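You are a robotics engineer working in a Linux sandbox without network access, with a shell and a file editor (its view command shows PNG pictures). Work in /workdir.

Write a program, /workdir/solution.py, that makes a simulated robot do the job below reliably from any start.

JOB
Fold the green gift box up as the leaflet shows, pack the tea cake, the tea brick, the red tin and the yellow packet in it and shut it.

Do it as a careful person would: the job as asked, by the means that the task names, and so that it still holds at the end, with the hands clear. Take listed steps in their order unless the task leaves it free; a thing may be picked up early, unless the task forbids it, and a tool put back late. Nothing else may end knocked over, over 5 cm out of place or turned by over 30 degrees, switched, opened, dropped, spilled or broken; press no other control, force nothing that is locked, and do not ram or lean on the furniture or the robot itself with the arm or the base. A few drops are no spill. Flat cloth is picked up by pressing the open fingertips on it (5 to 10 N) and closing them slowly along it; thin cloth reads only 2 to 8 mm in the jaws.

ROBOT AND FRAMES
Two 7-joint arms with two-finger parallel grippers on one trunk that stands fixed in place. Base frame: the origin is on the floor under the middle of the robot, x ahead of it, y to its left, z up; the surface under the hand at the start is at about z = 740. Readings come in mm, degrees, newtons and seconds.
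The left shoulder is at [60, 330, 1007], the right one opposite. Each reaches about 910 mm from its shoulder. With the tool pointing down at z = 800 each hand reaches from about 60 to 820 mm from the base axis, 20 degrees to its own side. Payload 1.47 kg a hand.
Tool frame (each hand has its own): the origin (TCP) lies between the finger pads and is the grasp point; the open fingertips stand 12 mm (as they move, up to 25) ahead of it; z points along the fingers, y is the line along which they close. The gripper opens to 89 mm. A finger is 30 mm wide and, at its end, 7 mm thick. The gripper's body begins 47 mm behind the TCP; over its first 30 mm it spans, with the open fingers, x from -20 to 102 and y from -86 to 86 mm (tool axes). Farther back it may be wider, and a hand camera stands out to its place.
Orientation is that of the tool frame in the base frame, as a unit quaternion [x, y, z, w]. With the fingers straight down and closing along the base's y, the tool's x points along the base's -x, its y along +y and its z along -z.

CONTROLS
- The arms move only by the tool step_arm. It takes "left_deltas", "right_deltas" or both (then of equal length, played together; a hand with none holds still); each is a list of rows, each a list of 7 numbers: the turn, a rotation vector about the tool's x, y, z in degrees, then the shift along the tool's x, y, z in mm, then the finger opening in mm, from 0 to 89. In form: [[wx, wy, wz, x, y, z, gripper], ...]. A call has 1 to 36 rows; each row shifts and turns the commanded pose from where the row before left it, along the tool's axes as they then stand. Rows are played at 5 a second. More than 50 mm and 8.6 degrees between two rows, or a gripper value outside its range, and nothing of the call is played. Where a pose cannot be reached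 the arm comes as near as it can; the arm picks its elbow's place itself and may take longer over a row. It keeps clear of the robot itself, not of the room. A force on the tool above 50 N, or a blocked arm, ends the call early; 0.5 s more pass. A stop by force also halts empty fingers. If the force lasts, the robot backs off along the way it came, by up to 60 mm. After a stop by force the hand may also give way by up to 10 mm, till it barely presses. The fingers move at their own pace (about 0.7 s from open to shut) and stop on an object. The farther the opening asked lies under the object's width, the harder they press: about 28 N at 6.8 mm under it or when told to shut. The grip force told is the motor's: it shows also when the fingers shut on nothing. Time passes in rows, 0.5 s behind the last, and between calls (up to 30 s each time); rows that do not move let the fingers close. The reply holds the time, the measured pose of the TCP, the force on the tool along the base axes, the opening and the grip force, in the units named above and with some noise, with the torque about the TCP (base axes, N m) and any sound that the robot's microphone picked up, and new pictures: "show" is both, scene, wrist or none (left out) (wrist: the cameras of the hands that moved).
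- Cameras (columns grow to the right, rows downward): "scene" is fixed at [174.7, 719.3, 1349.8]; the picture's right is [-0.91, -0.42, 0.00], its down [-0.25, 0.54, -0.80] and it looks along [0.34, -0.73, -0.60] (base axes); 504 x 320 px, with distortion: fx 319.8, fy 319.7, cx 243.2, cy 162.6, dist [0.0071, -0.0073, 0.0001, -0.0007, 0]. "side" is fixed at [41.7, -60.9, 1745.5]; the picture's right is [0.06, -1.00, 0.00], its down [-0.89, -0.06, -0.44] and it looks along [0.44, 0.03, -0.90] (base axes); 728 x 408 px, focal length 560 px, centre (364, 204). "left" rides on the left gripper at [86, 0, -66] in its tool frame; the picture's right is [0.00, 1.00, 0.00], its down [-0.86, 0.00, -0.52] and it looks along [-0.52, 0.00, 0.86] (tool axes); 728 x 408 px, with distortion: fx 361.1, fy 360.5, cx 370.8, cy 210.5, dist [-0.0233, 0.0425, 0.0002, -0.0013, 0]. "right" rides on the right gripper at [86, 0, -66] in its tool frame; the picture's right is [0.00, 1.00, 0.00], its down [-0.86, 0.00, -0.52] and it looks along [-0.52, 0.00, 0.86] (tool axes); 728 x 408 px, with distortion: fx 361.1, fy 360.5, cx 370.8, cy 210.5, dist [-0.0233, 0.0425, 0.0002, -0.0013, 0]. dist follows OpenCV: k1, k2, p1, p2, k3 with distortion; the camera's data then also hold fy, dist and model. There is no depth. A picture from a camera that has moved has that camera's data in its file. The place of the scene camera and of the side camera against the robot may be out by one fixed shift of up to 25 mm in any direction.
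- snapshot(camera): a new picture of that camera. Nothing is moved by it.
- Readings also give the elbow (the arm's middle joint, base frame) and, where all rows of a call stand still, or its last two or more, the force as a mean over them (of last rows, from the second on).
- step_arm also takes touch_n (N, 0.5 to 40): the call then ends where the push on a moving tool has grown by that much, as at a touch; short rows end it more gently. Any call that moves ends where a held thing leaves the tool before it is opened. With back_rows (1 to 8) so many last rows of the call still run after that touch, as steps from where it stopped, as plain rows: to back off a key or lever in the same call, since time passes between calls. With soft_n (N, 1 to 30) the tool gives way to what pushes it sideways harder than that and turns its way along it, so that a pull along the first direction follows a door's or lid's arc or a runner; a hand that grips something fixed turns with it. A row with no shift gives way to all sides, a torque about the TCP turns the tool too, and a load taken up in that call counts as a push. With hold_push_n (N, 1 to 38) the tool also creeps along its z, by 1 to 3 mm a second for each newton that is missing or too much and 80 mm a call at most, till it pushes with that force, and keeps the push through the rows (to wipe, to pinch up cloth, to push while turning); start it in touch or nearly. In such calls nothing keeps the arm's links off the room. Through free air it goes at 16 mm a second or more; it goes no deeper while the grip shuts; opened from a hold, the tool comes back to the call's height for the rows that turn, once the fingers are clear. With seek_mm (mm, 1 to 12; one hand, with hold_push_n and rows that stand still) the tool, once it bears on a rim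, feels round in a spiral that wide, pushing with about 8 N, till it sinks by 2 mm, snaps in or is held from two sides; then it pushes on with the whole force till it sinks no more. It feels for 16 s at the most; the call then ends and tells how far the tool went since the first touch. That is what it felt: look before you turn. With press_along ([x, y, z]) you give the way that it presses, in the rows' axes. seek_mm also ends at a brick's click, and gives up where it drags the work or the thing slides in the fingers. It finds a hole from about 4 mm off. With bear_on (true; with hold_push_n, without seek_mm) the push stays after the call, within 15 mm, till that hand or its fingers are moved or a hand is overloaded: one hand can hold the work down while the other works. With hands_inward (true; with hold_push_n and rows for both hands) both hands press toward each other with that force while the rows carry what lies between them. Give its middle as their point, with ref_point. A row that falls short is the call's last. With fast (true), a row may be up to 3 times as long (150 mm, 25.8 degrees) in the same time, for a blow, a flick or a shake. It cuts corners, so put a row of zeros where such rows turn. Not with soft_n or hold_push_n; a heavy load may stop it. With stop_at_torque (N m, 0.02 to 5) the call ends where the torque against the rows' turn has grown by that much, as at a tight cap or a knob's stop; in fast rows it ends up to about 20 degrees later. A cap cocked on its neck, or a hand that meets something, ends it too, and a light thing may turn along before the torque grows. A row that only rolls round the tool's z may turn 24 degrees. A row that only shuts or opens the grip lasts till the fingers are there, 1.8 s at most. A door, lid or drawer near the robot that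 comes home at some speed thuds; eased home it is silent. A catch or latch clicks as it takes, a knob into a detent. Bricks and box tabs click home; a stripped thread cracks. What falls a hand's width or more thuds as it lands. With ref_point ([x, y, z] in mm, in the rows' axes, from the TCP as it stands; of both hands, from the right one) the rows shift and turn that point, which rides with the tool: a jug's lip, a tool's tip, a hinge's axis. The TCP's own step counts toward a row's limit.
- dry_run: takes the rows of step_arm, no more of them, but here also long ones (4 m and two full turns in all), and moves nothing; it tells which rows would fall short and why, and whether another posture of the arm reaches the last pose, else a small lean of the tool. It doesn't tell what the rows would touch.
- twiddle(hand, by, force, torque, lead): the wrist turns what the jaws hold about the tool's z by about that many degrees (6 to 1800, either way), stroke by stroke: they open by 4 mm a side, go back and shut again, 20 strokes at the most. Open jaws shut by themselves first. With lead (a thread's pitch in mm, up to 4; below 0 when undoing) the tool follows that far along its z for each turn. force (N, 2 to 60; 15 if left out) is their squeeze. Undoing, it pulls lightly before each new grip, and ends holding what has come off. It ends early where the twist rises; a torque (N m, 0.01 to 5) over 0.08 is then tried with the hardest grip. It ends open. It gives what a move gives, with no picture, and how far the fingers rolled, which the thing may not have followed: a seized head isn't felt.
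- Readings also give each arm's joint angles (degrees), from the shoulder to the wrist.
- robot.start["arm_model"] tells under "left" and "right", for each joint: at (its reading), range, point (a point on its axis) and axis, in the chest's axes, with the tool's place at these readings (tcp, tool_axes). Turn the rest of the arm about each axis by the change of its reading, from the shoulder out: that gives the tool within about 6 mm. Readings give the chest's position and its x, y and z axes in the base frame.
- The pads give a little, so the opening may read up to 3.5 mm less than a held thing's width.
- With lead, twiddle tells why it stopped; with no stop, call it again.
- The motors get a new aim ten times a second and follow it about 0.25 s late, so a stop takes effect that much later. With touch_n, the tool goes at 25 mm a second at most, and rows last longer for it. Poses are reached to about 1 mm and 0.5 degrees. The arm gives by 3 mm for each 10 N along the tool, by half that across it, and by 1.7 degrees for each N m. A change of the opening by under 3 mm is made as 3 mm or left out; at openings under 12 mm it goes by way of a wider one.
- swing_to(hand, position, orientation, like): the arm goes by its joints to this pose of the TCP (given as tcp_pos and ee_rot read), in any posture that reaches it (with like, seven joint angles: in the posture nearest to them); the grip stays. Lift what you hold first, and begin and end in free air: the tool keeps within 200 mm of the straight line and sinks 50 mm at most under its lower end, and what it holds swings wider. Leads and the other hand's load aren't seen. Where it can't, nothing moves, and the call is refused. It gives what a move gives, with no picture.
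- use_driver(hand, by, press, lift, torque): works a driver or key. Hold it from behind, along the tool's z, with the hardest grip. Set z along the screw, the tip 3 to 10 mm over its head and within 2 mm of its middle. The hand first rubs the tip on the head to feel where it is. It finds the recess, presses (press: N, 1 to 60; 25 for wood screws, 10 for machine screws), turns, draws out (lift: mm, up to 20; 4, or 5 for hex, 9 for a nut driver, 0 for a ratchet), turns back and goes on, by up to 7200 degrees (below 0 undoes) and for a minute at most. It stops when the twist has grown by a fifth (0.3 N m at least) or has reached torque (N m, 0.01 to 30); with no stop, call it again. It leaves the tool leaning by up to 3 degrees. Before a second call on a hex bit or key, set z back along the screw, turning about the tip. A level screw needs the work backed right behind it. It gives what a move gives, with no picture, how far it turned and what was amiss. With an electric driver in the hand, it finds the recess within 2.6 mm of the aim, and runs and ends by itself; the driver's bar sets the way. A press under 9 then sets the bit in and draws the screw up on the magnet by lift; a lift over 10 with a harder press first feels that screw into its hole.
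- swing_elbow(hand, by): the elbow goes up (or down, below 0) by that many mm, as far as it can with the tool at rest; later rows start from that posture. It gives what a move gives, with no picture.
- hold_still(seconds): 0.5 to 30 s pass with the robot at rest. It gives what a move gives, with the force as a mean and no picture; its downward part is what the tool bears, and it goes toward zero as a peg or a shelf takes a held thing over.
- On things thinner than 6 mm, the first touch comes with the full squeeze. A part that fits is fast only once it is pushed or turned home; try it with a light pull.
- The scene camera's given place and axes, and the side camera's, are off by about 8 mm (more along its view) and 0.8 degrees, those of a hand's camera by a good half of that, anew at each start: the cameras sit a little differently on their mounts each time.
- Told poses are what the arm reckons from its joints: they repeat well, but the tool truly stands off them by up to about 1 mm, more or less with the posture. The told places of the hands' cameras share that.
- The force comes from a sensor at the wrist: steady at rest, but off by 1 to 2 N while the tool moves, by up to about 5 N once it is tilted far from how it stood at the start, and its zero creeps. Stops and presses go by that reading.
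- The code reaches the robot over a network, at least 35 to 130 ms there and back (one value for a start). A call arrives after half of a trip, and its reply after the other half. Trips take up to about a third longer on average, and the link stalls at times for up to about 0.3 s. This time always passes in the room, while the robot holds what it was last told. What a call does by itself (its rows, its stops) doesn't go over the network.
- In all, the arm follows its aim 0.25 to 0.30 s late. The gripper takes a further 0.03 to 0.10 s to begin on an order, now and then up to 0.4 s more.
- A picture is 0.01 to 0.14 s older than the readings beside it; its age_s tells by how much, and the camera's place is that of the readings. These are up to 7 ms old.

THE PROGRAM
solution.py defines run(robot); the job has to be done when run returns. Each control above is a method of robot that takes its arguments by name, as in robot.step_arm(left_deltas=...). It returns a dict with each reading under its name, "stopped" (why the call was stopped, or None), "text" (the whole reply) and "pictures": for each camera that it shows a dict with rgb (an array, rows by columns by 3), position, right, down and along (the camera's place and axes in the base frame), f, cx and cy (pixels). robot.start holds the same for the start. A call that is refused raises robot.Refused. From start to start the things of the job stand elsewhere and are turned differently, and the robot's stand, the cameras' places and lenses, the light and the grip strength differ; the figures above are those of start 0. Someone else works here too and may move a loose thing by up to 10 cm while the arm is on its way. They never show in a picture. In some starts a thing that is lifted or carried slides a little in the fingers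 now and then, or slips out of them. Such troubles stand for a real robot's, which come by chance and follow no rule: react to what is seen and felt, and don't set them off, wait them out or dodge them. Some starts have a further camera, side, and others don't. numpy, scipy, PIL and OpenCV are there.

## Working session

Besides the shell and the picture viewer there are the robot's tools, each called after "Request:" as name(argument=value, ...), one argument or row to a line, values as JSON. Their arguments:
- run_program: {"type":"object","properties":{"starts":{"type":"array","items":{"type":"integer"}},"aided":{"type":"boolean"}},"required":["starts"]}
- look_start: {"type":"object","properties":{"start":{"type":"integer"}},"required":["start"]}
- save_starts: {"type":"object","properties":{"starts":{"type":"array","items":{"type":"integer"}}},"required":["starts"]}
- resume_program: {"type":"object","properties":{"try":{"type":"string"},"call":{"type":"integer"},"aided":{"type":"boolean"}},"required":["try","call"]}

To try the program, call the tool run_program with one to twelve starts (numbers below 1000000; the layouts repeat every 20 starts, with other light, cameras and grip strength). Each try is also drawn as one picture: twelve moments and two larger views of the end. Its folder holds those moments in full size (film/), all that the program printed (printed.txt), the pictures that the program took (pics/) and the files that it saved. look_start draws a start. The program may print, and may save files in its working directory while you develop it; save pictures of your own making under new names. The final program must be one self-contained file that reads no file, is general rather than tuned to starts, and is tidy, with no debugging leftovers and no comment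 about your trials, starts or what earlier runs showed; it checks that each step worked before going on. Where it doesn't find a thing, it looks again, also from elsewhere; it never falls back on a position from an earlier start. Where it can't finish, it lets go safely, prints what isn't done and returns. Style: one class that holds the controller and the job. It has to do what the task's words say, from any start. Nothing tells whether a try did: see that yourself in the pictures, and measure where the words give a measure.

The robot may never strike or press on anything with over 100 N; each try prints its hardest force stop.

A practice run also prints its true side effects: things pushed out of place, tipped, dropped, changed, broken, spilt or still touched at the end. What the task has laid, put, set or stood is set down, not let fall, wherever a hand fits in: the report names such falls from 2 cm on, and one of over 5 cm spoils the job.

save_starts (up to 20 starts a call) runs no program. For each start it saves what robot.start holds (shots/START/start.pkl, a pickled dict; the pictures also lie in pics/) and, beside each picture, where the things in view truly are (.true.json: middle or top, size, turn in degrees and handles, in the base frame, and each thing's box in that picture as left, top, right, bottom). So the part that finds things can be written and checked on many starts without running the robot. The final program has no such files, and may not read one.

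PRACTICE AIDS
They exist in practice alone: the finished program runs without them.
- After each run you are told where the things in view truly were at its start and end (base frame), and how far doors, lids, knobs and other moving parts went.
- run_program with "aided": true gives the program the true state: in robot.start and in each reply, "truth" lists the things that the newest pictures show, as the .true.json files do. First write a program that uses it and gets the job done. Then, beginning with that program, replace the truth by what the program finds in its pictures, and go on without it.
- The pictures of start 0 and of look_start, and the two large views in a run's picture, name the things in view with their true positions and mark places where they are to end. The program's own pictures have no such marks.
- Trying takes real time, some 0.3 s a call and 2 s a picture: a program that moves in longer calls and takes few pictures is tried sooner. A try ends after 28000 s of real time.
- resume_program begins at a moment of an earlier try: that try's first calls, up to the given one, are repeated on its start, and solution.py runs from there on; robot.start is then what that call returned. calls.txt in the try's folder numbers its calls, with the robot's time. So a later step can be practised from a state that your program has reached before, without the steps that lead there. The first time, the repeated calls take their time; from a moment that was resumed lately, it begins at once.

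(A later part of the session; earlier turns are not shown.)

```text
truly, parts that move: green gift box inner wall turns from 90 (shut) to 0 (open) degrees: 0 at the start, 0 to 108.1 on the way, 92.7 at the end; green gift box wall top turns from 90 (shut) to 0 (open) degrees: -0 at the start, -0.3 to 97.7 on the way, 86.4 at the end; green gift box front wall turns from 90 (shut) to 0 (open) degrees: -0 at the start, -0.2 to 90.5 on the way, 89.4 at the end; green gift box left front ear turns from 90 (shut) to 0 (open) degrees: -0 at the start, -35.3 to 150.7 on the way, 89.6 at the end; green gift box right front ear turns from 90 (shut) to 0 (open) degrees: -0 at the start, -43.2 to 151.1 on the way, 89.6 at the end; green gift box right lid wing turns from 90 (shut) to 0 (open) degrees: 0 at the start, 0 to 141.5 on the way, 83.5 at the end; green gift box right back ear turns from 90 (shut) to 0 (open) degrees: 0 at the start, -43.2 to 154.9 on the way, 90.5 at the end; green gift box left side turns from 90 (shut) to 0 (open) degrees: 0 at the start, 0 to 148.5 on the way, 89 at the end
  1.9 -82.8  47.9] F[ 1.5 -3.4 20.1] g37.6 box 554 26 741 -169 0
  hover mis 0.006 vs truth -0.3 0.1 2.1 vs last -1.2 -0.8 1.7
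  spread r [-58.3  35.1  34.9] F[-0.3 -0.3 -0.6] g0.0 ls=89 box 556 25 741 -168 0
  look mis 0.005 vs truth 1.5 -0.2 -0.1 vs last 2.6 -1.2 0.5 front=90/89 top=87/87 inner=93/92 back=42/42 lid=19/19 tuck=84/85 rs=90/89 ls=90/89 rfe=90/90 lfe=90/90 rbe=93/90 lbe=91/90 rw=83/84 lw=81/77
pair 19 ('left', 14, 18, 67, 0, 0, 0)
  hover mis 0.003 vs truth -0.7 -0.1 -0.1 vs last -2.3 0.2 -0.0
  press l [  1.6 -82.6  48.4] F[ 0.1 -2.7 18.9] g37.6 box 556 25 741 -168 0
  hover mis 0.036 vs truth -1.5 1.7 -0.3 vs last -3.1 2.0 -0.2
  shift 4.4
  caught r [ -1.2  16.7 125.5] F[0.6 2.1 1.9] g35.6 back=91 lid=42 tuck=85 rw=84 lw=77 box 556 25 741 -168 0
Trouble while trying to shut the lid: the lid's wings catch on the sides.
CUT [] stopped in row 7 (left hand): the force on the tool passed its limit at 50 N (the readings are from after the stop); the commanded pose is now the measured one
  look mis 0.007 vs truth 1.2 -0.1 -0.2 vs last -2.3 4.1 -0.1 front=90/89 top=87/86 inner=93/93 back=44/91 lid=17/20 tuck=85/85 rs=90/89 ls=90/89 rfe=90/90 lfe=90/90 rbe=92/90 lbe=91/90 rw=83/84 lw=79/77
== shut the lid t=1640 cpu=243
pair 18 ('left', 14, 15, 62, 0, 0, 0)
  hover mis 0.003 vs truth 0.0 -0.3 -0.4 vs last -1.2 -0.2 -0.2
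  press l [  3.7 -83.2  47. ] F[ 2.6 -4.4 19.7] g38.0 box 555 29 741 -168 0
  hover mis 0.006 vs truth -0.7 -0.3 1.3 vs last -0.9 -1.2 1.4
  spread r [-58.1  34.8  35.6] F[ 0.1 -0.4 -0.5] g0.0 ls=89 box 557 28 741 -167 0
  look mis 0.007 vs truth 1.2 -0.6 -0.3 vs last 4.0 -2.5 0.8 front=90/89 top=87/86 inner=93/93 back=45/42 lid=16/20 tuck=86/85 rs=90/89 ls=90/89 rfe=90/90 lfe=90/91 rbe=93/90 lbe=92/90 rw=81/84 lw=80/76
pair 19 ('left', 14, 16, 67, 0, 0, 0)
  hover mis 0.003 vs truth -0.8 -0.0 -0.2 vs last -1.9 0.6 0.1
  press l [  1.2 -83.3  48.3] F[ 1.4 -2.5 17.1] g36.8 box 558 27 741 -167 0
  hover mis 0.035 vs truth 0.3 0.8 -1.1 vs last -0.8 1.4 -0.8
  shift 4.2
  caught r [ -1.3  16.1 125.2] F[0.1 2.2 2.7] g36.0 back=91 lid=42 tuck=85 rw=84 lw=76 box 558 28 741 -167 0
Trouble while trying to shut the lid: the lid's wings catch on the sides.
  look mis 0.006 vs truth 1.5 0.4 -0.4 vs last -1.6 1.0 -0.1 front=90/89 top=87/86 inner=93/93 back=42/91 lid=20/20 tuck=84/85 rs=90/89 ls=90/89 rfe=90/90 lfe=90/90 rbe=93/90 lbe=91/90 rw=83/84 lw=78/76
Giving up: could not shut the lid. Not done: shut the lid.
end t=1760 cpu=258 17:13:11

start 132: the program ran to its end; ended at 1791 s after 791 calls; force stops 0; side effects: none; picture: runs/077_start132/film.png
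truly, at the start (base frame, mm): green gift box middle [528.0, -16.0, 741.0], turned -163.0 degrees; tea cake middle [430.0, 251.0, 750.0], turned 19.0 degrees; green gift box inside top [528.0, -17.0, 743.0], turned -163.0 degrees; tea brick middle [418.0, -522.0, 749.0], turned -88.0 degrees; red tin middle [541.0, 360.0, 750.0], turned -34.0 degrees; yellow packet middle [409.0, -325.0, 750.0], turned -169.0 degrees; green gift box right back ear middle [453.0, -148.0, 741.0], turned to 0.0 degrees (shut 90.0, open 0.0); green gift box right lid wing middle [492.0, -244.0, 741.0], turned to 0.0 degrees (shut 90.0, open 0.0); green gift box inner wall middle [482.0, 136.0, 741.0], turned to 0.0 degrees (shut 90.0, open 0.0); green gift box wall top middle [490.0, 111.0, 741.0], turned to -0.0 degrees (shut 90.0, open 0.0); green gift box right side middle [422.0, -48.0, 741.0], turned to 0.0 degrees (shut 90.0, open 0.0); green gift box front wall middle [497.0, 85.0, 741.0], turned to -0.0 degrees (shut 90.0, open 0.0); green gift box right front ear middle [391.0, 55.0, 741.0], turned to -0.0 degrees (shut 90.0, open 0.0); green gift box back wall middle [558.0, -116.0, 741.0], turned to -0.0 degrees (shut 90.0, open 0.0); green gift box lid middle [587.0, -212.0, 741.0], turned to 0.0 degrees (shut 90.0, open 0.0); green gift box left front ear middle [602.0, 119.0, 741.0], turned to -0.0 degrees (shut 90.0, open 0.0)
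truly, at the end (base frame, mm): green gift box middle [522.0, -19.0, 741.0], turned -162.0 degrees; tea cake middle [545.0, 23.0, 753.0], turned -51.0 degrees; green gift box inside top [522.0, -20.0, 743.0], turned -162.0 degrees; tea brick middle [476.0, -3.0, 752.0], turned -72.0 degrees; red tin middle [567.0, -41.0, 753.0], turned -15.0 degrees; yellow packet middle [498.0, -66.0, 753.0], turned -162.0 degrees; green gift box right lid wing middle [483.0, -178.0, 851.0], turned to 75.9 degrees (shut 90.0, open 0.0); green gift box lid flap middle [576.0, -183.0, 918.0], turned to 85.4 degrees (shut 90.0, open 0.0); green gift box lid middle [570.0, -164.0, 840.0], turned to 19.6 degrees (shut 90.0, open 0.0); green gift box right back ear middle [489.0, -111.0, 765.0], turned to 92.6 degrees (shut 90.0, open 0.0); green gift box left lid wing middle [647.0, -124.0, 851.0], turned to 76.0 degrees (shut 90.0, open 0.0); green gift box back wall middle [553.0, -113.0, 757.0], turned to 42.1 degrees (shut 90.0, open 0.0); green gift box wall top middle [497.0, 56.0, 789.0], turned to 86.5 degrees (shut 90.0, open 0.0); green gift box front wall middle [496.0, 59.0, 765.0], turned to 89.4 degrees (shut 90.0, open 0.0); green gift box right side middle [439.0, -46.0, 765.0], turned to 89.1 degrees (shut 90.0, open 0.0); green gift box inner wall middle [498.0, 52.0, 766.0], turned to 92.6 degrees (shut 90.0, open 0.0)
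truly, parts that move: green gift box right back ear turns from 90 (shut) to 0 (open) degrees: 0 at the start, -45.8 to 157.8 on the way, 92.6 at the end; green gift box right lid wing turns from 90 (shut) to 0 (open) degrees: 0 at the start, 0 to 134.3 on the way, 75.9 at the end; green gift box inner wall turns from 90 (shut) to 0 (open) degrees: 0 at the start, 0 to 108.3 on the way, 92.6 at the end; green gift box wall top turns from 90 (shut) to 0 (open) degrees: -0 at the start, -0.1 to 97.6 on the way, 86.5 at the end; green gift box right side turns from 90 (shut) to 0 (open) degrees: 0 at the start, 0 to 151 on the way, 89.1 at the end; green gift box front wall turns from 90 (shut) to 0 (open) degrees: -0 at the start, -0.1 to 90.6 on the way, 89.4 at the end; green gift box right front ear turns from 90 (shut) to 0 (open) degrees: -0 at the start, -45.9 to 155.1 on the way, 89.6 at the end; green gift box back wall turns from 90 (shut) to 0 (open) degrees: -0 at the start, -0.9 to 90.6 on the way, 42.1 at the end
=91/90 rw=75/77 lw=78/77
== shut the lid t=1567 cpu=239
pair 18 ('left', 14, 15, 62, 0, 0, 0)
  hover mis 0.003 vs truth -1.4 0.6 0.4 vs last -0.6 1.0 0.1
  press l [  2.4 -83.3  47.7] F[-0.1 -3.2 18.4] g36.8 box 519 -19 741 -163 0
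  hover mis 0.005 vs truth 0.6 0.2 1.2 vs last 1.5 -0.4 1.0
  spread r [-57.8  35.3  35.7] F[-0.   0.3  0.2] g0.0 ls=89 box 520 -21 741 -163 0
  look mis 0.006 vs truth -0.2 -0.3 0.8 vs last 1.7 -1.9 0.5 front=90/89 top=87/86 inner=93/93 back=41/42 lid=21/19 tuck=85/85 rs=90/89 ls=90/89 rfe=90/90 lfe=90/90 rbe=96/93 lbe=91/91 rw=76/77 lw=75/77
pair 19 ('left', 14, 18, 67, 0, 0, 0)
  hover mis 0.002 vs truth -0.9 1.2 0.7 vs last -0.8 1.5 -0.1
  press l [  1.6 -84.9  47.2] F[ 0.1 -1.9 17.8] g36.8 box 520 -21 741 -163 0
  hover mis 0.041 vs truth 0.9 2.7 -0.6 vs last 1.1 2.9 -1.4
  shift 4.8
  caught r [ -0.9  17.7 126.1] F[1.5 1.9 2.5] g35.6 back=91 lid=42 tuck=85 rw=76 lw=77 box 521 -21 741 -162 0
Trouble while trying to shut the lid: the lid's wings catch on the sides.
  look mis 0.006 vs truth -0.8 0.5 0.1 vs last 0.4 0.8 0.3 front=90/89 top=87/86 inner=93/93 back=42/91 lid=19/19 tuck=85/85 rs=90/89 ls=90/89 rfe=90/90 lfe=90/90 rbe=94/93 lbe=91/90 rw=75/76 lw=77/76
== shut the lid t=1670 cpu=254
pair 18 ('left', 14, 15, 62, 0, 0, 0)
  hover mis 0.003 vs truth -1.5 1.4 0.0 vs last -0.7 0.9 -0.0
  press l [  2.7 -85.   47. ] F[ 1.1 -4.4 19.6] g37.2 box 521 -21 741 -162 0
  hover mis 0.005 vs truth 0.7 0.0 1.0 vs last 1.5 -0.4 0.9
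  spread r [-58.6  34.4  35.9] F[-0.4 -0.1  0. ] g0.0 ls=89 box 523 -22 741 -162 0
plan right 19 False 2
  look mis 0.005 vs truth 0.1 -0.4 0.6 vs last 2.9 -1.9 0.6 front=90/89 top=87/87 inner=93/92 back=42/42 lid=19/19 tuck=85/85 rs=90/89 ls=90/89 rfe=90/90 lfe=90/90 rbe=95/92 lbe=90/91 rw=75/76 lw=78/76
pair 19 ('left', 14, 18, 67, 0, 0, 0)
  hover mis 0.002 vs truth -1.0 1.2 0.7 vs last -1.1 1.6 0.1
  press l [  2.  -84.7  47.7] F[ 1.5 -3.8 16.4] g37.6 box 523 -22 741 -162 0
  hover mis 0.038 vs truth -0.7 1.5 0.0 vs last -0.8 1.9 -0.6
  caught r [ -1.5  18.  125.7] F[0.8 1.6 2.4] g35.6 back=91 lid=42 tuck=85 rw=76 lw=76 box 523 -22 741 -161 0
Trouble while trying to shut the lid: the lid's wings catch on the sides.
  look mis 0.006 vs truth -0.9 0.2 0.4 vs last -2.0 3.6 -0.2 front=90/89 top=87/86 inner=93/93 back=42/91 lid=20/20 tuck=84/85 rs=90/89 ls=90/89 rfe=90/90 lfe=90/90 rbe=94/92 lbe=91/90 rw=75/76 lw=77/76
Giving up: could not shut the lid. Not done: shut the lid.
end t=1791 cpu=271 17:14:53

start 134: the program ran to its end; ended at 1236 s after 556 calls; force stops 1, the hardest at 50 N; side effects: none; picture: runs/077_start134/film.png
truly, at the start (base frame, mm): green gift box middle [482.0, 17.0, 741.0], turned 142.0 degrees; tea cake middle [356.0, 396.0, 750.0], turned -111.0 degrees; green gift box inside top [481.0, 16.0, 743.0], turned 142.0 degrees; tea brick middle [452.0, -323.0, 749.0], turned -79.0 degrees; red tin middle [562.0, 306.0, 750.0], turned 97.0 degrees; yellow packet middle [649.0, -262.0, 750.0], turned 157.0 degrees; green gift box right front ear middle [461.0, 170.0, 741.0], turned to -0.0 degrees (shut 90.0, open 0.0); green gift box left lid wing middle [433.0, -209.0, 741.0], turned to 0.0 degrees (shut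 90.0, open 0.0); green gift box lid middle [356.0, -145.0, 741.0], turned to 0.0 degrees (shut 90.0, open 0.0); green gift box left back ear middle [504.0, -133.0, 741.0], turned to 0.0 degrees (shut 90.0, open 0.0); green gift box back wall middle [417.0, -66.0, 741.0], turned to -0.0 degrees (shut 90.0, open 0.0); green gift box lid flap middle [297.0, -220.0, 741.0], turned to 0.0 degrees (shut 90.0, open 0.0); green gift box right side middle [395.0, 85.0, 741.0], turned to 0.0 degrees (shut 90.0, open 0.0); green gift box inner wall middle [580.0, 142.0, 741.0], turned to 0.0 degrees (shut 90.0, open 0.0); green gift box wall top middle [563.0, 122.0, 741.0], turned to -0.0 degrees (shut 90.0, open 0.0); green gift box front wall middle [547.0, 100.0, 741.0], turned to -0.0 degrees (shut 90.0, open 0.0)
truly, at the end (base frame, mm): green gift box inside top [481.0, 24.0, 743.0], turned 157.0 degrees; green gift box wall top middle [512.0, 98.0, 789.0], turned to 87.4 degrees (shut 90.0, open 0.0); green gift box front wall middle [513.0, 101.0, 765.0], turned to 89.4 degrees (shut 90.0, open 0.0); green gift box inner wall middle [511.0, 95.0, 766.0], turned to 91.7 degrees (shut 90.0, open 0.0); green gift box lid flap middle [509.0, 92.0, 763.0], turned to 88.4 degrees (shut 90.0, open 0.0); green gift box right side middle [402.0, 59.0, 765.0], turned to 89.6 degrees (shut 90.0, open 0.0); green gift box right lid wing middle [405.0, 55.0, 767.0], turned to 87.7 degrees (shut 90.0, open 0.0); green gift box back wall middle [450.0, -49.0, 765.0], turned to 90.5 degrees (shut 90.0, open 0.0); green gift box lid middle [480.0, 21.0, 785.0], turned to 91.9 degrees (shut 90.0, open 0.0)
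truly, parts that move: green gift box right front ear turns from 90 (shut) to 0 (open) degrees: -0 at the start, -40.5 to 149.6 on the way, 89.6 at the end; green gift box left lid wing turns from 90 (shut) to 0 (open) degrees: 0 at the start, 0 to 140.6 on the way, 87.7 at the end; green gift box lid turns from 90 (shut) to 0 (open) degrees: 0 at the start, -0.9 to 91.9 on the way, 91.9 at the end; green gift box left back ear turns from 90 (shut) to 0 (open) degrees: 0 at the start, -41.1 to 155.5 on the way, 91.4 at the end; green gift box back wall turns from 90 (shut) to 0 (open) degrees: -0 at the start, -0.8 to 90.6 on the way, 90.5 at the end; green gift box lid flap turns from 90 (shut) to 0 (open) degrees: 0 at the start, 0 to 141 on the way, 88.4 at the end; green gift box right side turns from 90 (shut) to 0 (open) degrees: 0 at the start, 0 to 149.6 on the way, 89.6 at the end; green gift box inner wall turns from 90 (shut) to 0 (open) degrees: 0 at the start, 0 to 107.9 on the way, 91.7 at the end
box 481 28 741 157 0
  down r [37.1 38.8  4.2] F[-0.  -0.2  0. ] g49.6 box 481 28 741 157 0
  look mis 0.004 vs truth 0.3 1.7 0.2 vs last 0.2 0.1 -0.1 front=90/89 top=87/85 inner=93/94 tuck=86/84 rs=90/90 ls=90/90 rfe=90/90 lfe=90/90 rbe=95/92 lbe=92/91 rw=81/82 lw=83/83
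== lift the lid t=1052 cpu=164
pair 27 ('left', 22, 22, 106, 0, 0, 1)
  hover mis 0.000 vs truth -0.1 2.6 -0.0 vs last -0.4 0.9 -0.2
  press l [  1.5 -82.   47.7] F[ 1.2 -3.2 19.4] g37.6 box 481 28 741 157 0
  hover mis 0.019 vs truth -0.2 -0.8 -0.1 vs last -0.5 -2.6 -0.3
  pinch r [-82.9 213.5  20.3] F[-0.4  0.1  1.9] g2.7 l [  1.4 -81.9  47.6] F[ 1.2 -2.9 19. ] g37.2 lid=0 tuck=84 box 482 28 741 157 0
  lift r [-83.  134.7 124.2] F[-1.1  3.  -0.5] g2.7 l [  1.3 -82.   47. ] F[ 1.4 -2.8 19.6] g37.2 lid=4 tuck=84 box 482 27 742 157 0
  look mis 0.002 vs truth -0.3 1.0 0.6 vs last 0.4 -1.7 0.4 front=90/89 top=87/85 inner=93/94 back=21/0 lid=-2/-1 tuck=83/84 rs=90/90 ls=90/90 rfe=90/90 lfe=90/90 rbe=94/92 lbe=92/91 rw=80/82 lw=82/83
== shut the lid t=1104 cpu=172
pair 28 ('left', 23, 24, 62, 0, 0, 0)
  hover mis 0.000 vs truth -0.8 1.8 0.4 vs last -0.5 0.7 -0.2
  press l [  2.2 -82.4  47.6] F[ 2.3 -1.7 18.8] g36.3 box 482 27 741 157 0
  hover mis 0.009 vs truth 1.4 -1.3 0.3 vs last 1.8 -2.3 -0.3
  spread r [-58.2  34.4  36.5] F[ 0.1  0.1 -0.1] g0.0 rs=89 ls=89 box 482 26 741 157 0
  look mis 0.003 vs truth -0.3 1.6 0.5 vs last 0.1 -0.4 -0.1 front=90/89 top=87/85 inner=93/94 back=18/22 lid=2/-1 tuck=82/83 rs=90/89 ls=90/89 rfe=90/90 lfe=90/90 rbe=93/92 lbe=91/91 rw=80/82 lw=81/83
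pair 16 ('left', 23, 13, 22, 0, 0, 0)
  hover mis 0.001 vs truth -0.9 2.8 0.3 vs last -0.6 1.2 -0.2
  press l [  1.7 -81.7  47.8] F[ 1.5 -3.3 19.2] g36.8 box 482 26 741 157 0
  hover mis 0.022 vs truth 1.0 1.8 0.3 vs last 1.3 0.1 -0.1
  push r [ -0.7 -10.3  96.1] F[-0.1  0.4  1.4] g35.9 back=91 lid=64 tuck=83 box 482 26 741 157 0
  tuck r [  0.1 -20.4  72.7] F[-1.2  0.8  2.7] g35.9 l [  1.9 -82.1  48.4] F[ 3.  -4.7 20.3] g36.8 lid=80 tuck=105 box 482 26 741 157 0
  press r [ -0.7 -22.7  53.9] F[0.4 1.4 5.3] g35.9 lid=92 tuck=88 box 482 26 741 157 0
  free r [ -0.1 -22.9  91.2] F[-0.1 -0.3 -0.3] g35.9 lid=92 tuck=88 rw=88 lw=88 rs=90 box 482 26 741 157 0
  look mis 0.004 vs truth -0.4 0.2 0.3 vs last -0.1 -1.4 -0.2 front=90/89 top=87/87 inner=93/92 back=91/90 lid=99/92 tuck=88/88 rs=90/90 ls=90/89 rfe=90/90 lfe=90/90 rbe=92/93 lbe=92/91 rw=88/88 lw=88/88
The box is folded, packed and shut.
end t=1236 cpu=186 17:02:16

start 135: the program ran to its end; ended at 1340 s after 591 calls; force stops 0; side effects: none; picture: runs/077_start135/film.png
truly, at the start (base frame, mm): green gift box middle [567.0, 26.0, 741.0], turned -174.0 degrees; tea cake middle [688.0, 367.0, 750.0], turned -108.0 degrees; green gift box inside top [568.0, 24.0, 743.0], turned -174.0 degrees; tea brick middle [621.0, -398.0, 749.0], turned -105.0 degrees; red tin middle [474.0, 346.0, 750.0], turned 81.0 degrees; yellow packet middle [835.0, -308.0, 750.0], turned -82.0 degrees; green gift box right lid wing middle [491.0, -192.0, 741.0], turned to 0.0 degrees (shut 90.0, open 0.0); green gift box right back ear middle [470.0, -90.0, 741.0], turned to 0.0 degrees (shut 90.0, open 0.0); green gift box lid middle [590.0, -178.0, 741.0], turned to 0.0 degrees (shut 90.0, open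 0.0); green gift box back wall middle [579.0, -79.0, 741.0], turned to -0.0 degrees (shut 90.0, open 0.0); green gift box lid flap middle [600.0, -273.0, 741.0], turned to 0.0 degrees (shut 90.0, open 0.0); green gift box right side middle [458.0, 14.0, 741.0], turned to 0.0 degrees (shut 90.0, open 0.0); green gift box right front ear middle [446.0, 121.0, 741.0], turned to -0.0 degrees (shut 90.0, open 0.0); green gift box inner wall middle [550.0, 184.0, 741.0], turned to 0.0 degrees (shut 90.0, open 0.0); green gift box wall top middle [553.0, 157.0, 741.0], turned to -0.0 degrees (shut 90.0, open 0.0); green gift box front wall middle [556.0, 131.0, 741.0], turned to -0.0 degrees (shut 90.0, open 0.0)
truly, at the end (base frame, mm): green gift box inside top [536.0, 14.0, 743.0], turned -170.0 degrees; green gift box wall top middle [522.0, 93.0, 788.0], turned to 92.3 degrees (shut 90.0, open 0.0); green gift box front wall middle [521.0, 96.0, 765.0], turned to 89.4 degrees (shut 90.0, open 0.0); green gift box inner wall middle [522.0, 89.0, 765.0], turned to 86.8 degrees (shut 90.0, open 0.0); green gift box right back ear middle [491.0, -72.0, 765.0], turned to 90.1 degrees (shut 90.0, open 0.0); green gift box back wall middle [551.0, -65.0, 765.0], turned to 90.5 degrees (shut 90.0, open 0.0)
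truly, parts that move: green gift box right lid wing turns from 90 (shut) to 0 (open) degrees: 0 at the start, 0 to 140.8 on the way, 87.7 at the end; green gift box right back ear turns from 90 (shut) to 0 (open) degrees: 0 at the start, -51.9 to 155 on the way, 90.1 at the end; green gift box lid turns from 90 (shut) to 0 (open) degrees: 0 at the start, -0.9 to 92 on the way, 92 at the end; green gift box back wall turns from 90 (shut) to 0 (open) degrees: -0 at the start, -0.5 to 90.6 on the way, 90.5 at the end; green gift box lid flap turns from 90 (shut) to 0 (open) degrees: 0 at the start, 0 to 144.5 on the way, 88.3 at the end; green gift box right side turns from 90 (shut) to 0 (open) degrees: 0 at the start, 0 to 152.7 on the way, 89.6 at the end; green gift box right front ear turns from 90 (shut) to 0 (open) degrees: -0 at the start, -52 to 154.9 on the way, 89.6 at the end; green gift box inner wall turns from 90 (shut) to 0 (open) degrees: 0 at the start, 0 to 101.8 on the way, 86.8 at the end
 0
  down r [36.3 38.1 11.4] F[ 0.5 -0.3  0.7] g49.6 box 532 18 741 -170 0
  look mis 0.006 vs truth -0.2 -0.4 0.2 vs last 0.2 -0.2 0.0 front=90/89 top=87/93 inner=93/86 tuck=85/86 rs=90/90 ls=90/91 rfe=90/90 lfe=90/90 rbe=90/89 lbe=91/92 rw=82/83 lw=85/84
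== lift the lid t=1150 cpu=190
pair 28 ('left', 22, 22, 89, 0, 0, 0)
  hover mis 0.000 vs truth -0.5 -0.7 -0.4 vs last -0.3 -0.4 -0.6
  press l [  0.4 -82.9  50.1] F[-0.  -2.4 17.8] g37.2 box 532 18 741 -170 0
  hover mis 0.009 vs truth -3.6 0.2 0.2 vs last -3.4 0.5 -0.0
  pinch r [ 83.1 213.9  19.6] F[2.  1.6 0. ] g2.8 l [  0.4 -82.8  50. ] F[ 0.1 -2.2 17.8] g37.2 lid=0 tuck=86 box 533 18 741 -170 0
  lift r [ 83.3 133.7 125. ] F[1.8 3.2 0.2] g3.1 l [  0.4 -82.5  49.9] F[ 0.2 -0.8 18.2] g37.2 lid=4 tuck=86 box 532 17 741 -170 0
  look mis 0.005 vs truth -0.4 -0.4 0.1 vs last 0.8 -1.1 -0.0 front=90/89 top=87/92 inner=93/87 back=26/0 lid=-5/-1 tuck=85/86 rs=90/90 ls=90/91 rfe=90/90 lfe=90/90 rbe=90/89 lbe=92/92 rw=82/83 lw=85/84
== shut the lid t=1201 cpu=200
pair 27 ('left', 22, 23, 62, 0, 0, 0)
  hover mis 0.001 vs truth -0.3 -0.8 -0.1 vs last 0.1 -0.4 -0.3
  press l [  0.5 -83.   50.1] F[ 1.9 -2.4 19.2] g36.9 box 533 17 741 -170 0
  hover mis 0.004 vs truth -1.1 1.3 1.2 vs last -0.8 1.7 1.1
  spread r [-57.9  34.8  36.4] F[-0.2  0.2  0.2] g0.0 rs=90 ls=90 box 535 16 741 -169 0
  look mis 0.005 vs truth -0.4 -0.4 -0.1 vs last 2.0 -1.0 0.8 front=90/89 top=87/92 inner=93/87 back=25/22 lid=-4/-1 tuck=85/86 rs=90/90 ls=90/90 rfe=90/90 lfe=90/90 rbe=90/89 lbe=92/92 rw=82/83 lw=86/84
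pair 28 ('left', 22, 22, 67, 0, 0, 0)
  hover mis 0.002 vs truth 0.1 -0.6 -0.4 vs last 0.5 -0.2 -0.4
  press l [  2.9 -82.7  49.6] F[ 0.4 -3.6 19. ] g37.5 box 536 16 741 -170 0
  hover mis 0.004 vs truth 0.8 -2.5 -0.1 vs last 2.2 -2.1 -1.1
  shift 4.8
  push r [-1.1 -8.6 96.5] F[-0.7  1.2  1.1] g35.6 back=91 lid=63 tuck=85 box 536 15 741 -170 0
  tuck r [ -1.2 -17.7  73. ] F[0.7 2.2 3. ] g35.6 l [  2.6 -82.4  50. ] F[ 0.4 -5.2 18.7] g37.5 lid=79 tuck=106 box 536 15 741 -170 0
  press r [ -1.6 -20.4  53.8] F[0.9 0.6 4.1] g35.6 lid=92 tuck=88 box 536 15 741 -170 0
  free r [ -0.5 -21.4  90.9] F[-0.2 -0.2 -0.1] g35.6 lid=92 tuck=88 rw=88 lw=88 rs=90 box 536 15 741 -170 0
  look mis 0.010 vs truth -0.6 1.6 0.6 vs last 0.8 0.9 -0.4 front=90/89 top=87/92 inner=93/87 back=87/90 lid=98/92 tuck=88/88 rs=90/90 ls=90/90 rfe=90/90 lfe=90/90 rbe=90/90 lbe=92/92 rw=88/88 lw=88/88
The box is folded, packed and shut.
end t=1340 cpu=215 17:04:17

start 136: the program ran to its end; ended at 1760 s after 767 calls; force stops 1, the hardest at 50 N; side effects: none; picture: runs/077_start136/film.png
truly, at the start (base frame, mm): green gift box middle [572.0, 29.0, 741.0], turned -159.0 degrees; tea cake middle [548.0, 357.0, 750.0], turned -162.0 degrees; green gift box inside top [573.0, 27.0, 743.0], turned -159.0 degrees; tea brick middle [498.0, -319.0, 749.0], turned 55.0 degrees; red tin middle [685.0, 464.0, 750.0], turned 6.0 degrees; yellow packet middle [401.0, -286.0, 750.0], turned -41.0 degrees; green gift box inner wall middle [515.0, 177.0, 741.0], turned to 0.0 degrees (shut 90.0, open 0.0); green gift box right back ear middle [507.0, -109.0, 741.0], turned to 0.0 degrees (shut 90.0, open 0.0); green gift box right front ear middle [431.0, 89.0, 741.0], turned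 to -0.0 degrees (shut 90.0, open 0.0); green gift box wall top middle [525.0, 152.0, 741.0], turned to -0.0 degrees (shut 90.0, open 0.0); green gift box right side middle [469.0, -11.0, 741.0], turned to 0.0 degrees (shut 90.0, open 0.0); green gift box front wall middle [534.0, 127.0, 741.0], turned to -0.0 degrees (shut 90.0, open 0.0); green gift box right lid wing middle [554.0, -202.0, 741.0], turned to 0.0 degrees (shut 90.0, open 0.0); green gift box back wall middle [610.0, -70.0, 741.0], turned to -0.0 degrees (shut 90.0, open 0.0); green gift box left front ear middle [636.0, 168.0, 741.0], turned to -0.0 degrees (shut 90.0, open 0.0); green gift box lid middle [646.0, -163.0, 741.0], turned to 0.0 degrees (shut 90.0, open 0.0)
truly, at the end (base frame, mm): green gift box middle [535.0, 32.0, 741.0], turned -158.0 degrees; tea cake middle [559.0, 74.0, 753.0], turned -140.0 degrees; green gift box inside top [535.0, 30.0, 743.0], turned -158.0 degrees; tea brick middle [490.0, 46.0, 752.0], turned -68.0 degrees; red tin middle [585.0, 11.0, 753.0], turned -16.0 degrees; yellow packet middle [516.0, -17.0, 753.0], turned -67.0 degrees; green gift box right lid wing middle [507.0, -130.0, 851.0], turned to 76.2 degrees (shut 90.0, open 0.0); green gift box lid flap middle [600.0, -128.0, 918.0], turned to 86.3 degrees (shut 90.0, open 0.0); green gift box lid middle [593.0, -110.0, 840.0], turned to 19.6 degrees (shut 90.0, open 0.0); green gift box wall top middle [505.0, 104.0, 789.0], turned to 86.8 degrees (shut 90.0, open 0.0); green gift box front wall middle [504.0, 108.0, 765.0], turned to 89.4 degrees (shut 90.0, open 0.0); green gift box inner wall middle [507.0, 101.0, 766.0], turned to 92.3 degrees (shut 90.0, open 0.0); green gift box right back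 ear middle [508.0, -63.0, 765.0], turned to 91.9 degrees (shut 90.0, open 0.0); green gift box left lid wing middle [666.0, -65.0, 852.0], turned to 81.7 degrees (shut 90.0, open 0.0); green gift box back wall middle [572.0, -60.0, 757.0], turned to 42.0 degrees (shut 90.0, open 0.0)
truly, parts that move: green gift box inner wall turns from 90 (shut) to 0 (open) degrees: 0 at the start, 0 to 108.2 on the way, 92.3 at the end; green gift box right back ear turns from 90 (shut) to 0 (open) degrees: 0 at the start, -52.4 to 157.1 on the way, 91.9 at the end; green gift box right front ear turns from 90 (shut) to 0 (open) degrees: -0 at the start, -52.5 to 151.6 on the way, 89.6 at the end; green gift box wall top turns from 90 (shut) to 0 (open) degrees: -0 at the start, -0.1 to 97.9 on the way, 86.8 at the end; green gift box right side turns from 90 (shut) to 0 (open) degrees: 0 at the start, 0 to 152.8 on the way, 89.1 at the end; green gift box front wall turns from 90 (shut) to 0 (open) degrees: -0 at the start, -0.2 to 90.5 on the way, 89.4 at the end; green gift box right lid wing turns from 90 (shut) to 0 (open) degrees: 0 at the start, 0 to 137 on the way, 76.2 at the end; green gift box back wall turns from 90 (shut) to 0 (open) degrees: -0 at the start, -0.5 to 90.6 on the way, 42 at the end
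ss l [  1.8 -82.9  48. ] F[ 1.4 -3.1 19.5] g37.1 box 532 28 741 -160 0
  hover mis 0.004 vs truth 0.6 -0.1 1.6 vs last -0.8 -0.2 1.5
  spread r [-57.7  34.4  35.5] F[-0.2 -0.7  0.1] g0.0 ls=89 box 534 28 741 -159 0
  look mis 0.004 vs truth 2.6 0.5 -0.1 vs last 3.2 -0.6 0.8 front=90/89 top=87/87 inner=93/92 back=43/42 lid=18/19 tuck=86/86 rs=90/89 ls=90/89 rfe=90/90 lfe=90/90 rbe=93/92 lbe=92/92 rw=75/77 lw=86/82
pair 19 ('left', 14, 19, 67, 0, 0, 0)
  hover mis 0.003 vs truth 0.9 -0.3 -0.1 vs last -1.7 -0.8 0.0
  press l [  1.6 -82.7  48.3] F[ 0.7 -2.  17.5] g37.1 box 534 27 741 -159 0
  hover mis 0.026 vs truth 0.2 2.0 -1.1 vs last -2.4 1.5 -1.0
  shift 6.6
  caught r [ -1.   16.9 126.5] F[1.6 2.  2.1] g36.0 back=91 lid=42 tuck=86 rw=77 lw=82 box 534 27 741 -159 0
Trouble while trying to shut the lid: the lid's wings catch on the sides.
CUT [] stopped in row 7 (left hand): the force on the tool passed its limit at 50 N (the readings are from after the stop); the commanded pose is now the measured one
  look mis 0.005 vs truth 0.8 0.2 -0.1 vs last -2.8 4.7 -0.0 front=90/89 top=87/87 inner=93/92 back=46/91 lid=15/20 tuck=86/86 rs=90/89 ls=90/89 rfe=90/90 lfe=90/90 rbe=93/92 lbe=92/92 rw=75/77 lw=84/82
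== shut the lid t=1637 cpu=257
pair 18 ('left', 14, 15, 62, 0, 0, 0)
  hover mis 0.003 vs truth 0.0 -0.8 -0.2 vs last -0.8 -0.9 -0.1
  press l [  1.3 -83.2  47.9] F[ 0.1 -2.5 17.9] g37.7 box 533 32 741 -159 0
  hover mis 0.005 vs truth 0.1 -0.1 1.8 vs last -0.7 -0.2 1.9
  spread r [-58.   34.9  35.1] F[ 0.3  0.1 -0.3] g0.0 ls=89 box 535 31 741 -158 0
  look mis 0.005 vs truth 2.0 0.2 0.1 vs last 3.2 -1.0 1.2 front=90/89 top=87/87 inner=93/92 back=45/42 lid=16/20 tuck=86/86 rs=90/89 ls=90/89 rfe=90/90 lfe=90/90 rbe=94/92 lbe=93/92 rw=74/77 lw=85/82
pair 19 ('left', 14, 19, 67, 0, 0, 0)
  hover mis 0.004 vs truth 0.4 -0.3 0.1 vs last -1.6 -0.5 -0.1
  press l [  1.6 -83.6  48. ] F[ 0.1 -3.1 18.5] g37.7 box 535 31 741 -158 0
  hover mis 0.030 vs truth -0.6 0.0 -0.3 vs last -2.6 -0.1 -0.4
  shift 4.2
  caught r [  0.   16.5 126.1] F[1.2 2.  3.3] g35.7 back=91 lid=42 tuck=86 rw=76 lw=82 box 535 32 741 -158 0
Trouble while trying to shut the lid: the lid's wings catch on the sides.
  look mis 0.005 vs truth 1.2 -0.1 0.3 vs last -0.8 0.7 0.1 front=90/89 top=87/87 inner=93/92 back=44/91 lid=18/20 tuck=85/86 rs=90/89 ls=90/89 rfe=90/90 lfe=90/90 rbe=93/92 lbe=93/92 rw=75/76 lw=83/82
Giving up: could not shut the lid. Not done: shut the lid.
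end t=1760 cpu=276 17:14:20

start 138: the program ran to its end; ended at 1889 s after 802 calls; force stops 1, the hardest at 50 N; side effects: none; picture: runs/077_start138/film.png
truly, at the start (base frame, mm): green gift box middle [455.0, 59.0, 741.0], turned -149.0 degrees; tea cake middle [747.0, 229.0, 750.0], turned -170.0 degrees; green gift box inside top [456.0, 57.0, 743.0], turned -149.0 degrees; tea brick middle [559.0, -300.0, 749.0], turned -109.0 degrees; red tin middle [619.0, 279.0, 750.0], turned -66.0 degrees; yellow packet middle [652.0, -260.0, 750.0], turned 59.0 degrees; green gift box right back ear middle [416.0, -88.0, 741.0], turned to 0.0 degrees (shut 90.0, open 0.0); green gift box right lid wing middle [479.0, -171.0, 741.0], turned to 0.0 degrees (shut 90.0, open 0.0); green gift box front wall middle [400.0, 149.0, 741.0], turned to -0.0 degrees (shut 90.0, open 0.0); green gift box wall top middle [386.0, 172.0, 741.0], turned to -0.0 degrees (shut 90.0, open 0.0); green gift box inner wall middle [373.0, 194.0, 741.0], turned to 0.0 degrees (shut 90.0, open 0.0); green gift box back wall middle [510.0, -31.0, 741.0], turned to -0.0 degrees (shut 90.0, open 0.0); green gift box left front ear middle [493.0, 208.0, 741.0], turned to -0.0 degrees (shut 90.0, open 0.0); green gift box lid middle [562.0, -116.0, 741.0], turned to 0.0 degrees (shut 90.0, open 0.0); green gift box right side middle [361.0, 1.0, 741.0], turned to 0.0 degrees (shut 90.0, open 0.0); green gift box left side middle [549.0, 116.0, 741.0], turned to 0.0 degrees (shut 90.0, open 0.0)
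truly, at the end (base frame, mm): green gift box middle [479.0, 62.0, 741.0], turned -160.0 degrees; tea cake middle [502.0, 102.0, 753.0], turned -15.0 degrees; green gift box inside top [480.0, 60.0, 743.0], turned -160.0 degrees; tea brick middle [431.0, 76.0, 752.0], turned -69.0 degrees; red tin middle [525.0, 40.0, 753.0], turned -45.0 degrees; yellow packet middle [456.0, 13.0, 753.0], turned 110.0 degrees; green gift box lid flap middle [539.0, -101.0, 918.0], turned to 85.4 degrees (shut 90.0, open 0.0); green gift box right lid wing middle [446.0, -99.0, 851.0], turned to 75.9 degrees (shut 90.0, open 0.0); green gift box wall top middle [452.0, 135.0, 789.0], turned to 87.6 degrees (shut 90.0, open 0.0); green gift box front wall middle [451.0, 138.0, 765.0], turned to 89.4 degrees (shut 90.0, open 0.0); green gift box inner wall middle [454.0, 132.0, 766.0], turned to 91.5 degrees (shut 90.0, open 0.0); green gift box lid middle [532.0, -82.0, 840.0], turned to 19.4 degrees (shut 90.0, open 0.0); green gift box left side middle [561.0, 92.0, 765.0], turned to 89.1 degrees (shut 90.0, open 0.0); green gift box left lid wing middle [609.0, -39.0, 851.0], turned to 75.5 degrees (shut 90.0, open 0.0); green gift box right side middle [398.0, 32.0, 765.0], turned to 89.1 degrees (shut 90.0, open 0.0); green gift box right back ear middle [448.0, -29.0, 765.0], turned to 98.9 degrees (shut 90.0, open 0.0)
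truly, parts that move: green gift box right back ear turns from 90 (shut) to 0 (open) degrees: 0 at the start, -51.4 to 169 on the way, 98.9 at the end; green gift box right lid wing turns from 90 (shut) to 0 (open) degrees: 0 at the start, 0 to 134 on the way, 75.9 at the end; green gift box front wall turns from 90 (shut) to 0 (open) degrees: -0 at the start, -0.2 to 90.5 on the way, 89.4 at the end; green gift box wall top turns from 90 (shut) to 0 (open) degrees: -0 at the start, -0 to 97.8 on the way, 87.6 at the end; green gift box inner wall turns from 90 (shut) to 0 (open) degrees: 0 at the start, 0 to 108.3 on the way, 91.5 at the end; green gift box back wall turns from 90 (shut) to 0 (open) degrees: -0 at the start, -1.1 to 90.9 on the way, 42 at the end; green gift box left front ear turns from 90 (shut) to 0 (open) degrees: -0 at the start, -29.3 to 150.8 on the way, 89.6 at the end; green gift box lid turns from 90 (shut) to 0 (open) degrees: 0 at the start, -0.7 to 41.7 on the way, 19.4 at the end
90/90 lfe=90/90 rbe=101/99 lbe=98/96 rw=76/77 lw=76/76
== shut the lid t=1654 cpu=248
pair 18 ('left', 14, 15, 62, 0, 0, 0)
  hover mis 0.000 vs truth -1.3 2.8 0.2 vs last 0.1 2.5 0.4
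  press l [  1.7 -83.7  46.9] F[ 0.5 -3.1 17.7] g37.2 box 479 65 741 -159 0
  hover mis 0.003 vs truth 1.1 0.1 0.3 vs last 2.5 -0.2 0.5
  spread r [-56.9  34.7  34.8] F[-0.3  0.3  0.2] g0.0 ls=89 box 479 64 741 -159 0
  look mis 0.005 vs truth -0.9 1.2 -0.2 vs last 1.4 -1.1 0.0 front=90/89 top=87/88 inner=93/91 back=41/42 lid=20/19 tuck=86/86 rs=90/89 ls=90/89 rfe=90/90 lfe=90/90 rbe=103/99 lbe=97/96 rw=76/77 lw=78/76
pair 19 ('left', 14, 16, 67, 0, 0, 0)
  hover mis 0.001 vs truth -1.4 2.9 0.1 vs last -0.5 1.6 0.2
  press l [  2.  -83.9  46.6] F[ 0.7 -2.5 17.5] g37.2 box 480 63 741 -159 0
  hover mis 0.026 vs truth -2.2 1.6 -0.6 vs last -1.3 0.3 -0.5
  caught r [ -2.1  17.7 126.8] F[-0.5  2.7  2.8] g35.9 back=91 lid=42 tuck=86 rw=76 lw=76 box 480 64 741 -159 0
Trouble while trying to shut the lid: the lid's wings catch on the sides.
  look mis 0.006 vs truth -1.1 0.9 0.5 vs last -1.2 -0.4 -0.3 front=90/89 top=87/88 inner=93/91 back=42/91 lid=20/19 tuck=85/85 rs=90/89 ls=90/89 rfe=90/90 lfe=90/90 rbe=101/99 lbe=98/96 rw=76/76 lw=76/76
== shut the lid t=1765 cpu=268
pair 18 ('left', 14, 15, 62, 0, 0, 0)
  hover mis 0.001 vs truth -1.2 3.0 1.0 vs last -0.1 2.1 0.5
  press l [  1.3 -83.1  46.8] F[ 1.1 -2.7 19.6] g37.6 box 479 63 741 -160 0
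  hover mis 0.002 vs truth 1.3 0.2 1.0 vs last 2.3 -0.7 0.5
  spread r [-58.2  35.4  35.5] F[ 0.  -0.2  0.1] g0.0 ls=89 box 480 62 741 -159 0
  look mis 0.005 vs truth -0.6 0.3 0.8 vs last 1.5 -1.6 0.3 front=90/89 top=87/88 inner=93/91 back=41/42 lid=21/19 tuck=86/85 rs=90/89 ls=90/89 rfe=90/90 lfe=90/90 rbe=102/99 lbe=97/96 rw=76/76 lw=78/76
pair 19 ('left', 14, 15, 67, 0, 0, 0)
  hover mis 0.001 vs truth -0.8 2.3 1.1 vs last -0.2 2.0 0.3
  press l [  2.2 -83.2  46.9] F[ 0.4 -2.2 17.7] g37.2 box 480 62 741 -160 0
  hover mis 0.022 vs truth -0.8 1.2 -0.0 vs last -0.2 0.9 -0.8
  caught r [ -2.8  18.9 126.3] F[0.4 2.3 1.5] g35.9 back=91 lid=42 tuck=85 rw=76 lw=76 box 480 62 741 -159 0
Trouble while trying to shut the lid: the lid's wings catch on the sides.
  look mis 0.005 vs truth -0.8 -0.3 0.1 vs last -1.2 -0.5 -0.6 front=90/89 top=87/88 inner=93/92 back=42/91 lid=20/19 tuck=85/85 rs=90/89 ls=90/89 rfe=90/90 lfe=90/90 rbe=101/99 lbe=98/96 rw=76/76 lw=75/76
Giving up: could not shut the lid. Not done: shut the lid.
end t=1889 cpu=284 17:18:36

start 139: the program ran to its end; ended at 1685 s after 740 calls; force stops 0; side effects: none; picture: runs/077_start139/film.png
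truly, at the start (base frame, mm): green gift box middle [414.0, 21.0, 741.0], turned -21.0 degrees; tea cake middle [642.0, 427.0, 750.0], turned 126.0 degrees; green gift box inside top [414.0, 22.0, 743.0], turned -21.0 degrees; tea brick middle [333.0, -417.0, 749.0], turned -167.0 degrees; red tin middle [335.0, 464.0, 750.0], turned -125.0 degrees; yellow packet middle [366.0, -264.0, 750.0], turned 141.0 degrees; green gift box lid middle [488.0, 212.0, 741.0], turned to 0.0 degrees (shut 90.0, open 0.0); green gift box left lid wing middle [395.0, 251.0, 741.0], turned to 0.0 degrees (shut 90.0, open 0.0); green gift box back wall middle [452.0, 119.0, 741.0], turned to -0.0 degrees (shut 90.0, open 0.0); green gift box left back ear middle [349.0, 158.0, 741.0], turned to 0.0 degrees (shut 90.0, open 0.0); green gift box lid flap middle [522.0, 301.0, 741.0], turned to 0.0 degrees (shut 90.0, open 0.0); green gift box right front ear middle [477.0, -119.0, 741.0], turned to -0.0 degrees (shut 90.0, open 0.0); green gift box right lid wing middle [582.0, 179.0, 741.0], turned to 0.0 degrees (shut 90.0, open 0.0); green gift box wall top middle [366.0, -102.0, 741.0], turned to -0.0 degrees (shut 90.0, open 0.0); green gift box inner wall middle [356.0, -127.0, 741.0], turned to 0.0 degrees (shut 90.0, open 0.0); green gift box front wall middle [376.0, -77.0, 741.0], turned to -0.0 degrees (shut 90.0, open 0.0)
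truly, at the end (base frame, mm): green gift box middle [431.0, 27.0, 741.0], turned -12.0 degrees; tea cake middle [388.0, 5.0, 753.0], turned 69.0 degrees; green gift box inside top [431.0, 28.0, 743.0], turned -12.0 degrees; tea brick middle [463.0, -10.0, 752.0], turned 78.0 degrees; red tin middle [402.0, 69.0, 753.0], turned -92.0 degrees; yellow packet middle [475.0, 58.0, 753.0], turned 167.0 degrees; green gift box lid flap middle [467.0, 197.0, 918.0], turned to 84.0 degrees (shut 90.0, open 0.0); green gift box left lid wing middle [375.0, 181.0, 851.0], turned to 76.1 degrees (shut 90.0, open 0.0); green gift box lid middle [462.0, 176.0, 840.0], turned to 19.5 degrees (shut 90.0, open 0.0); green gift box right lid wing middle [544.0, 145.0, 851.0], turned to 75.2 degrees (shut 90.0, open 0.0); green gift box back wall middle [451.0, 124.0, 757.0], turned to 41.9 degrees (shut 90.0, open 0.0); green gift box left back ear middle [388.0, 115.0, 765.0], turned to 91.7 degrees (shut 90.0, open 0.0); green gift box right back ear middle [506.0, 90.0, 765.0], turned to 90.2 degrees (shut 90.0, open 0.0); green gift box wall top middle [414.0, -50.0, 789.0], turned to 87.3 degrees (shut 90.0, open 0.0); green gift box front wall middle [414.0, -54.0, 765.0], turned to 89.4 degrees (shut 90.0, open 0.0); green gift box inner wall middle [415.0, -47.0, 766.0], turned to 91.8 degrees (shut 90.0, open 0.0)
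truly, parts that move: green gift box lid turns from 90 (shut) to 0 (open) degrees: 0 at the start, -0.7 to 41.9 on the way, 19.5 at the end; green gift box left lid wing turns from 90 (shut) to 0 (open) degrees: 0 at the start, 0 to 134.7 on the way, 76.1 at the end; green gift box back wall turns from 90 (shut) to 0 (open) degrees: -0 at the start, -0.7 to 90.6 on the way, 41.9 at the end; green gift box left back ear turns from 90 (shut) to 0 (open) degrees: 0 at the start, -45.3 to 155.8 on the way, 91.7 at the end; green gift box lid flap turns from 90 (shut) to 0 (open) degrees: 0 at the start, 0 to 142.2 on the way, 84 at the end; green gift box right front ear turns from 90 (shut) to 0 (open) degrees: -0 at the start, -32.7 to 152.5 on the way, 89.6 at the end; green gift box right lid wing turns from 90 (shut) to 0 (open) degrees: 0 at the start, 0 to 132.8 on the way, 75.2 at the end; green gift box wall top turns from 90 (shut) to 0 (open) degrees: -0 at the start, -0.2 to 96.8 on the way, 87.3 at the end
lbe=93/92 rw=77/76 lw=76/77
== shut the lid t=1465 cpu=224
pair 18 ('right', 14, 15, 62, 0, 0, 0)
  hover mis 0.002 vs truth -1.0 0.2 -0.6 vs last -0.2 -1.1 -0.0
  press r [ -1.9 -84.1  48.2] F[-1.9 -4.1 19.9] g35.6 box 432 24 741 -13 0
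  hover mis 0.016 vs truth 0.1 0.3 -1.4 vs last 0.9 -0.9 -0.8
  spread l [-58.8  35.3  36.9] F[-0.2  0.1 -0.2] g0.0 ls=89 box 431 26 741 -12 0
  look mis 0.007 vs truth -0.8 1.6 -0.6 vs last -1.0 2.3 0.9 front=90/89 top=87/88 inner=93/92 back=45/42 lid=16/19 tuck=84/84 rs=90/89 ls=90/89 rfe=90/90 lfe=90/90 rbe=91/90 lbe=93/92 rw=77/76 lw=76/77
pair 19 ('right', 14, 18, 67, 0, 0, 0)
  hover mis 0.002 vs truth -0.7 0.7 -0.6 vs last 0.1 -0.9 0.0
  press r [ -2.  -83.2  48.4] F[ 0.4 -2.4 18.2] g36.8 box 431 26 741 -12 0
  hover mis 0.031 vs truth -1.0 -1.0 -0.4 vs last -0.2 -2.5 0.2
  caught l [  0.4  16.5 126.5] F[-0.4  1.2  2.1] g36.0 back=91 lid=42 tuck=84 rw=76 lw=77 box 431 26 741 -13 0
Trouble while trying to shut the lid: the lid's wings catch on the sides.
  look mis 0.005 vs truth -0.7 0.9 0.3 vs last 0.1 -1.6 -0.2 front=90/89 top=87/88 inner=93/92 back=47/91 lid=13/19 tuck=84/84 rs=90/89 ls=90/89 rfe=90/90 lfe=90/90 rbe=91/90 lbe=92/92 rw=76/76 lw=75/77
== shut the lid t=1569 cpu=237
pair 18 ('right', 14, 15, 62, 0, 0, 0)
  hover mis 0.003 vs truth -0.9 0.3 0.1 vs last -0.2 -0.6 -0.1
  press r [ -1.8 -84.1  48.1] F[ 0.1 -3.  17.6] g36.8 box 431 25 741 -13 0
  hover mis 0.015 vs truth 0.2 0.6 -0.6 vs last 0.9 -0.4 -0.9
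  spread l [-57.4  34.6  35.9] F[ 0.   0.  -0.1] g0.0 ls=89 box 430 26 741 -12 0
plan left 18 False 0
  look mis 0.007 vs truth 0.0 0.7 -0.2 vs last 0.7 1.8 0.6 front=90/89 top=87/88 inner=93/92 back=47/42 lid=13/19 tuck=86/84 rs=90/89 ls=90/89 rfe=90/90 lfe=90/90 rbe=91/90 lbe=94/92 rw=78/76 lw=73/76
pair 19 ('right', 14, 18, 67, 0, 0, 0)
  hover mis 0.003 vs truth -1.3 0.0 -0.1 vs last -1.4 -0.7 0.0
  press r [ -2.3 -82.8  48.1] F[-1.5 -3.4 19.8] g37.2 box 431 27 741 -12 0
  hover mis 0.030 vs truth -0.1 -0.8 0.2 vs last -0.1 -1.5 0.3
  caught l [  2.2  17.1 126. ] F[-1.2  2.5  3. ] g35.6 back=91 lid=42 tuck=84 rw=75 lw=76 box 431 27 741 -12 0
Trouble while trying to shut the lid: the lid's wings catch on the sides.
  look mis 0.005 vs truth -1.0 0.4 -0.2 vs last -1.0 -0.3 0.0 front=90/89 top=87/87 inner=93/92 back=43/91 lid=18/20 tuck=84/84 rs=90/89 ls=90/89 rfe=90/90 lfe=90/90 rbe=91/90 lbe=93/92 rw=76/75 lw=75/76
Giving up: could not shut the lid. Not done: shut the lid.
end t=1685 cpu=253 17:12:15
```

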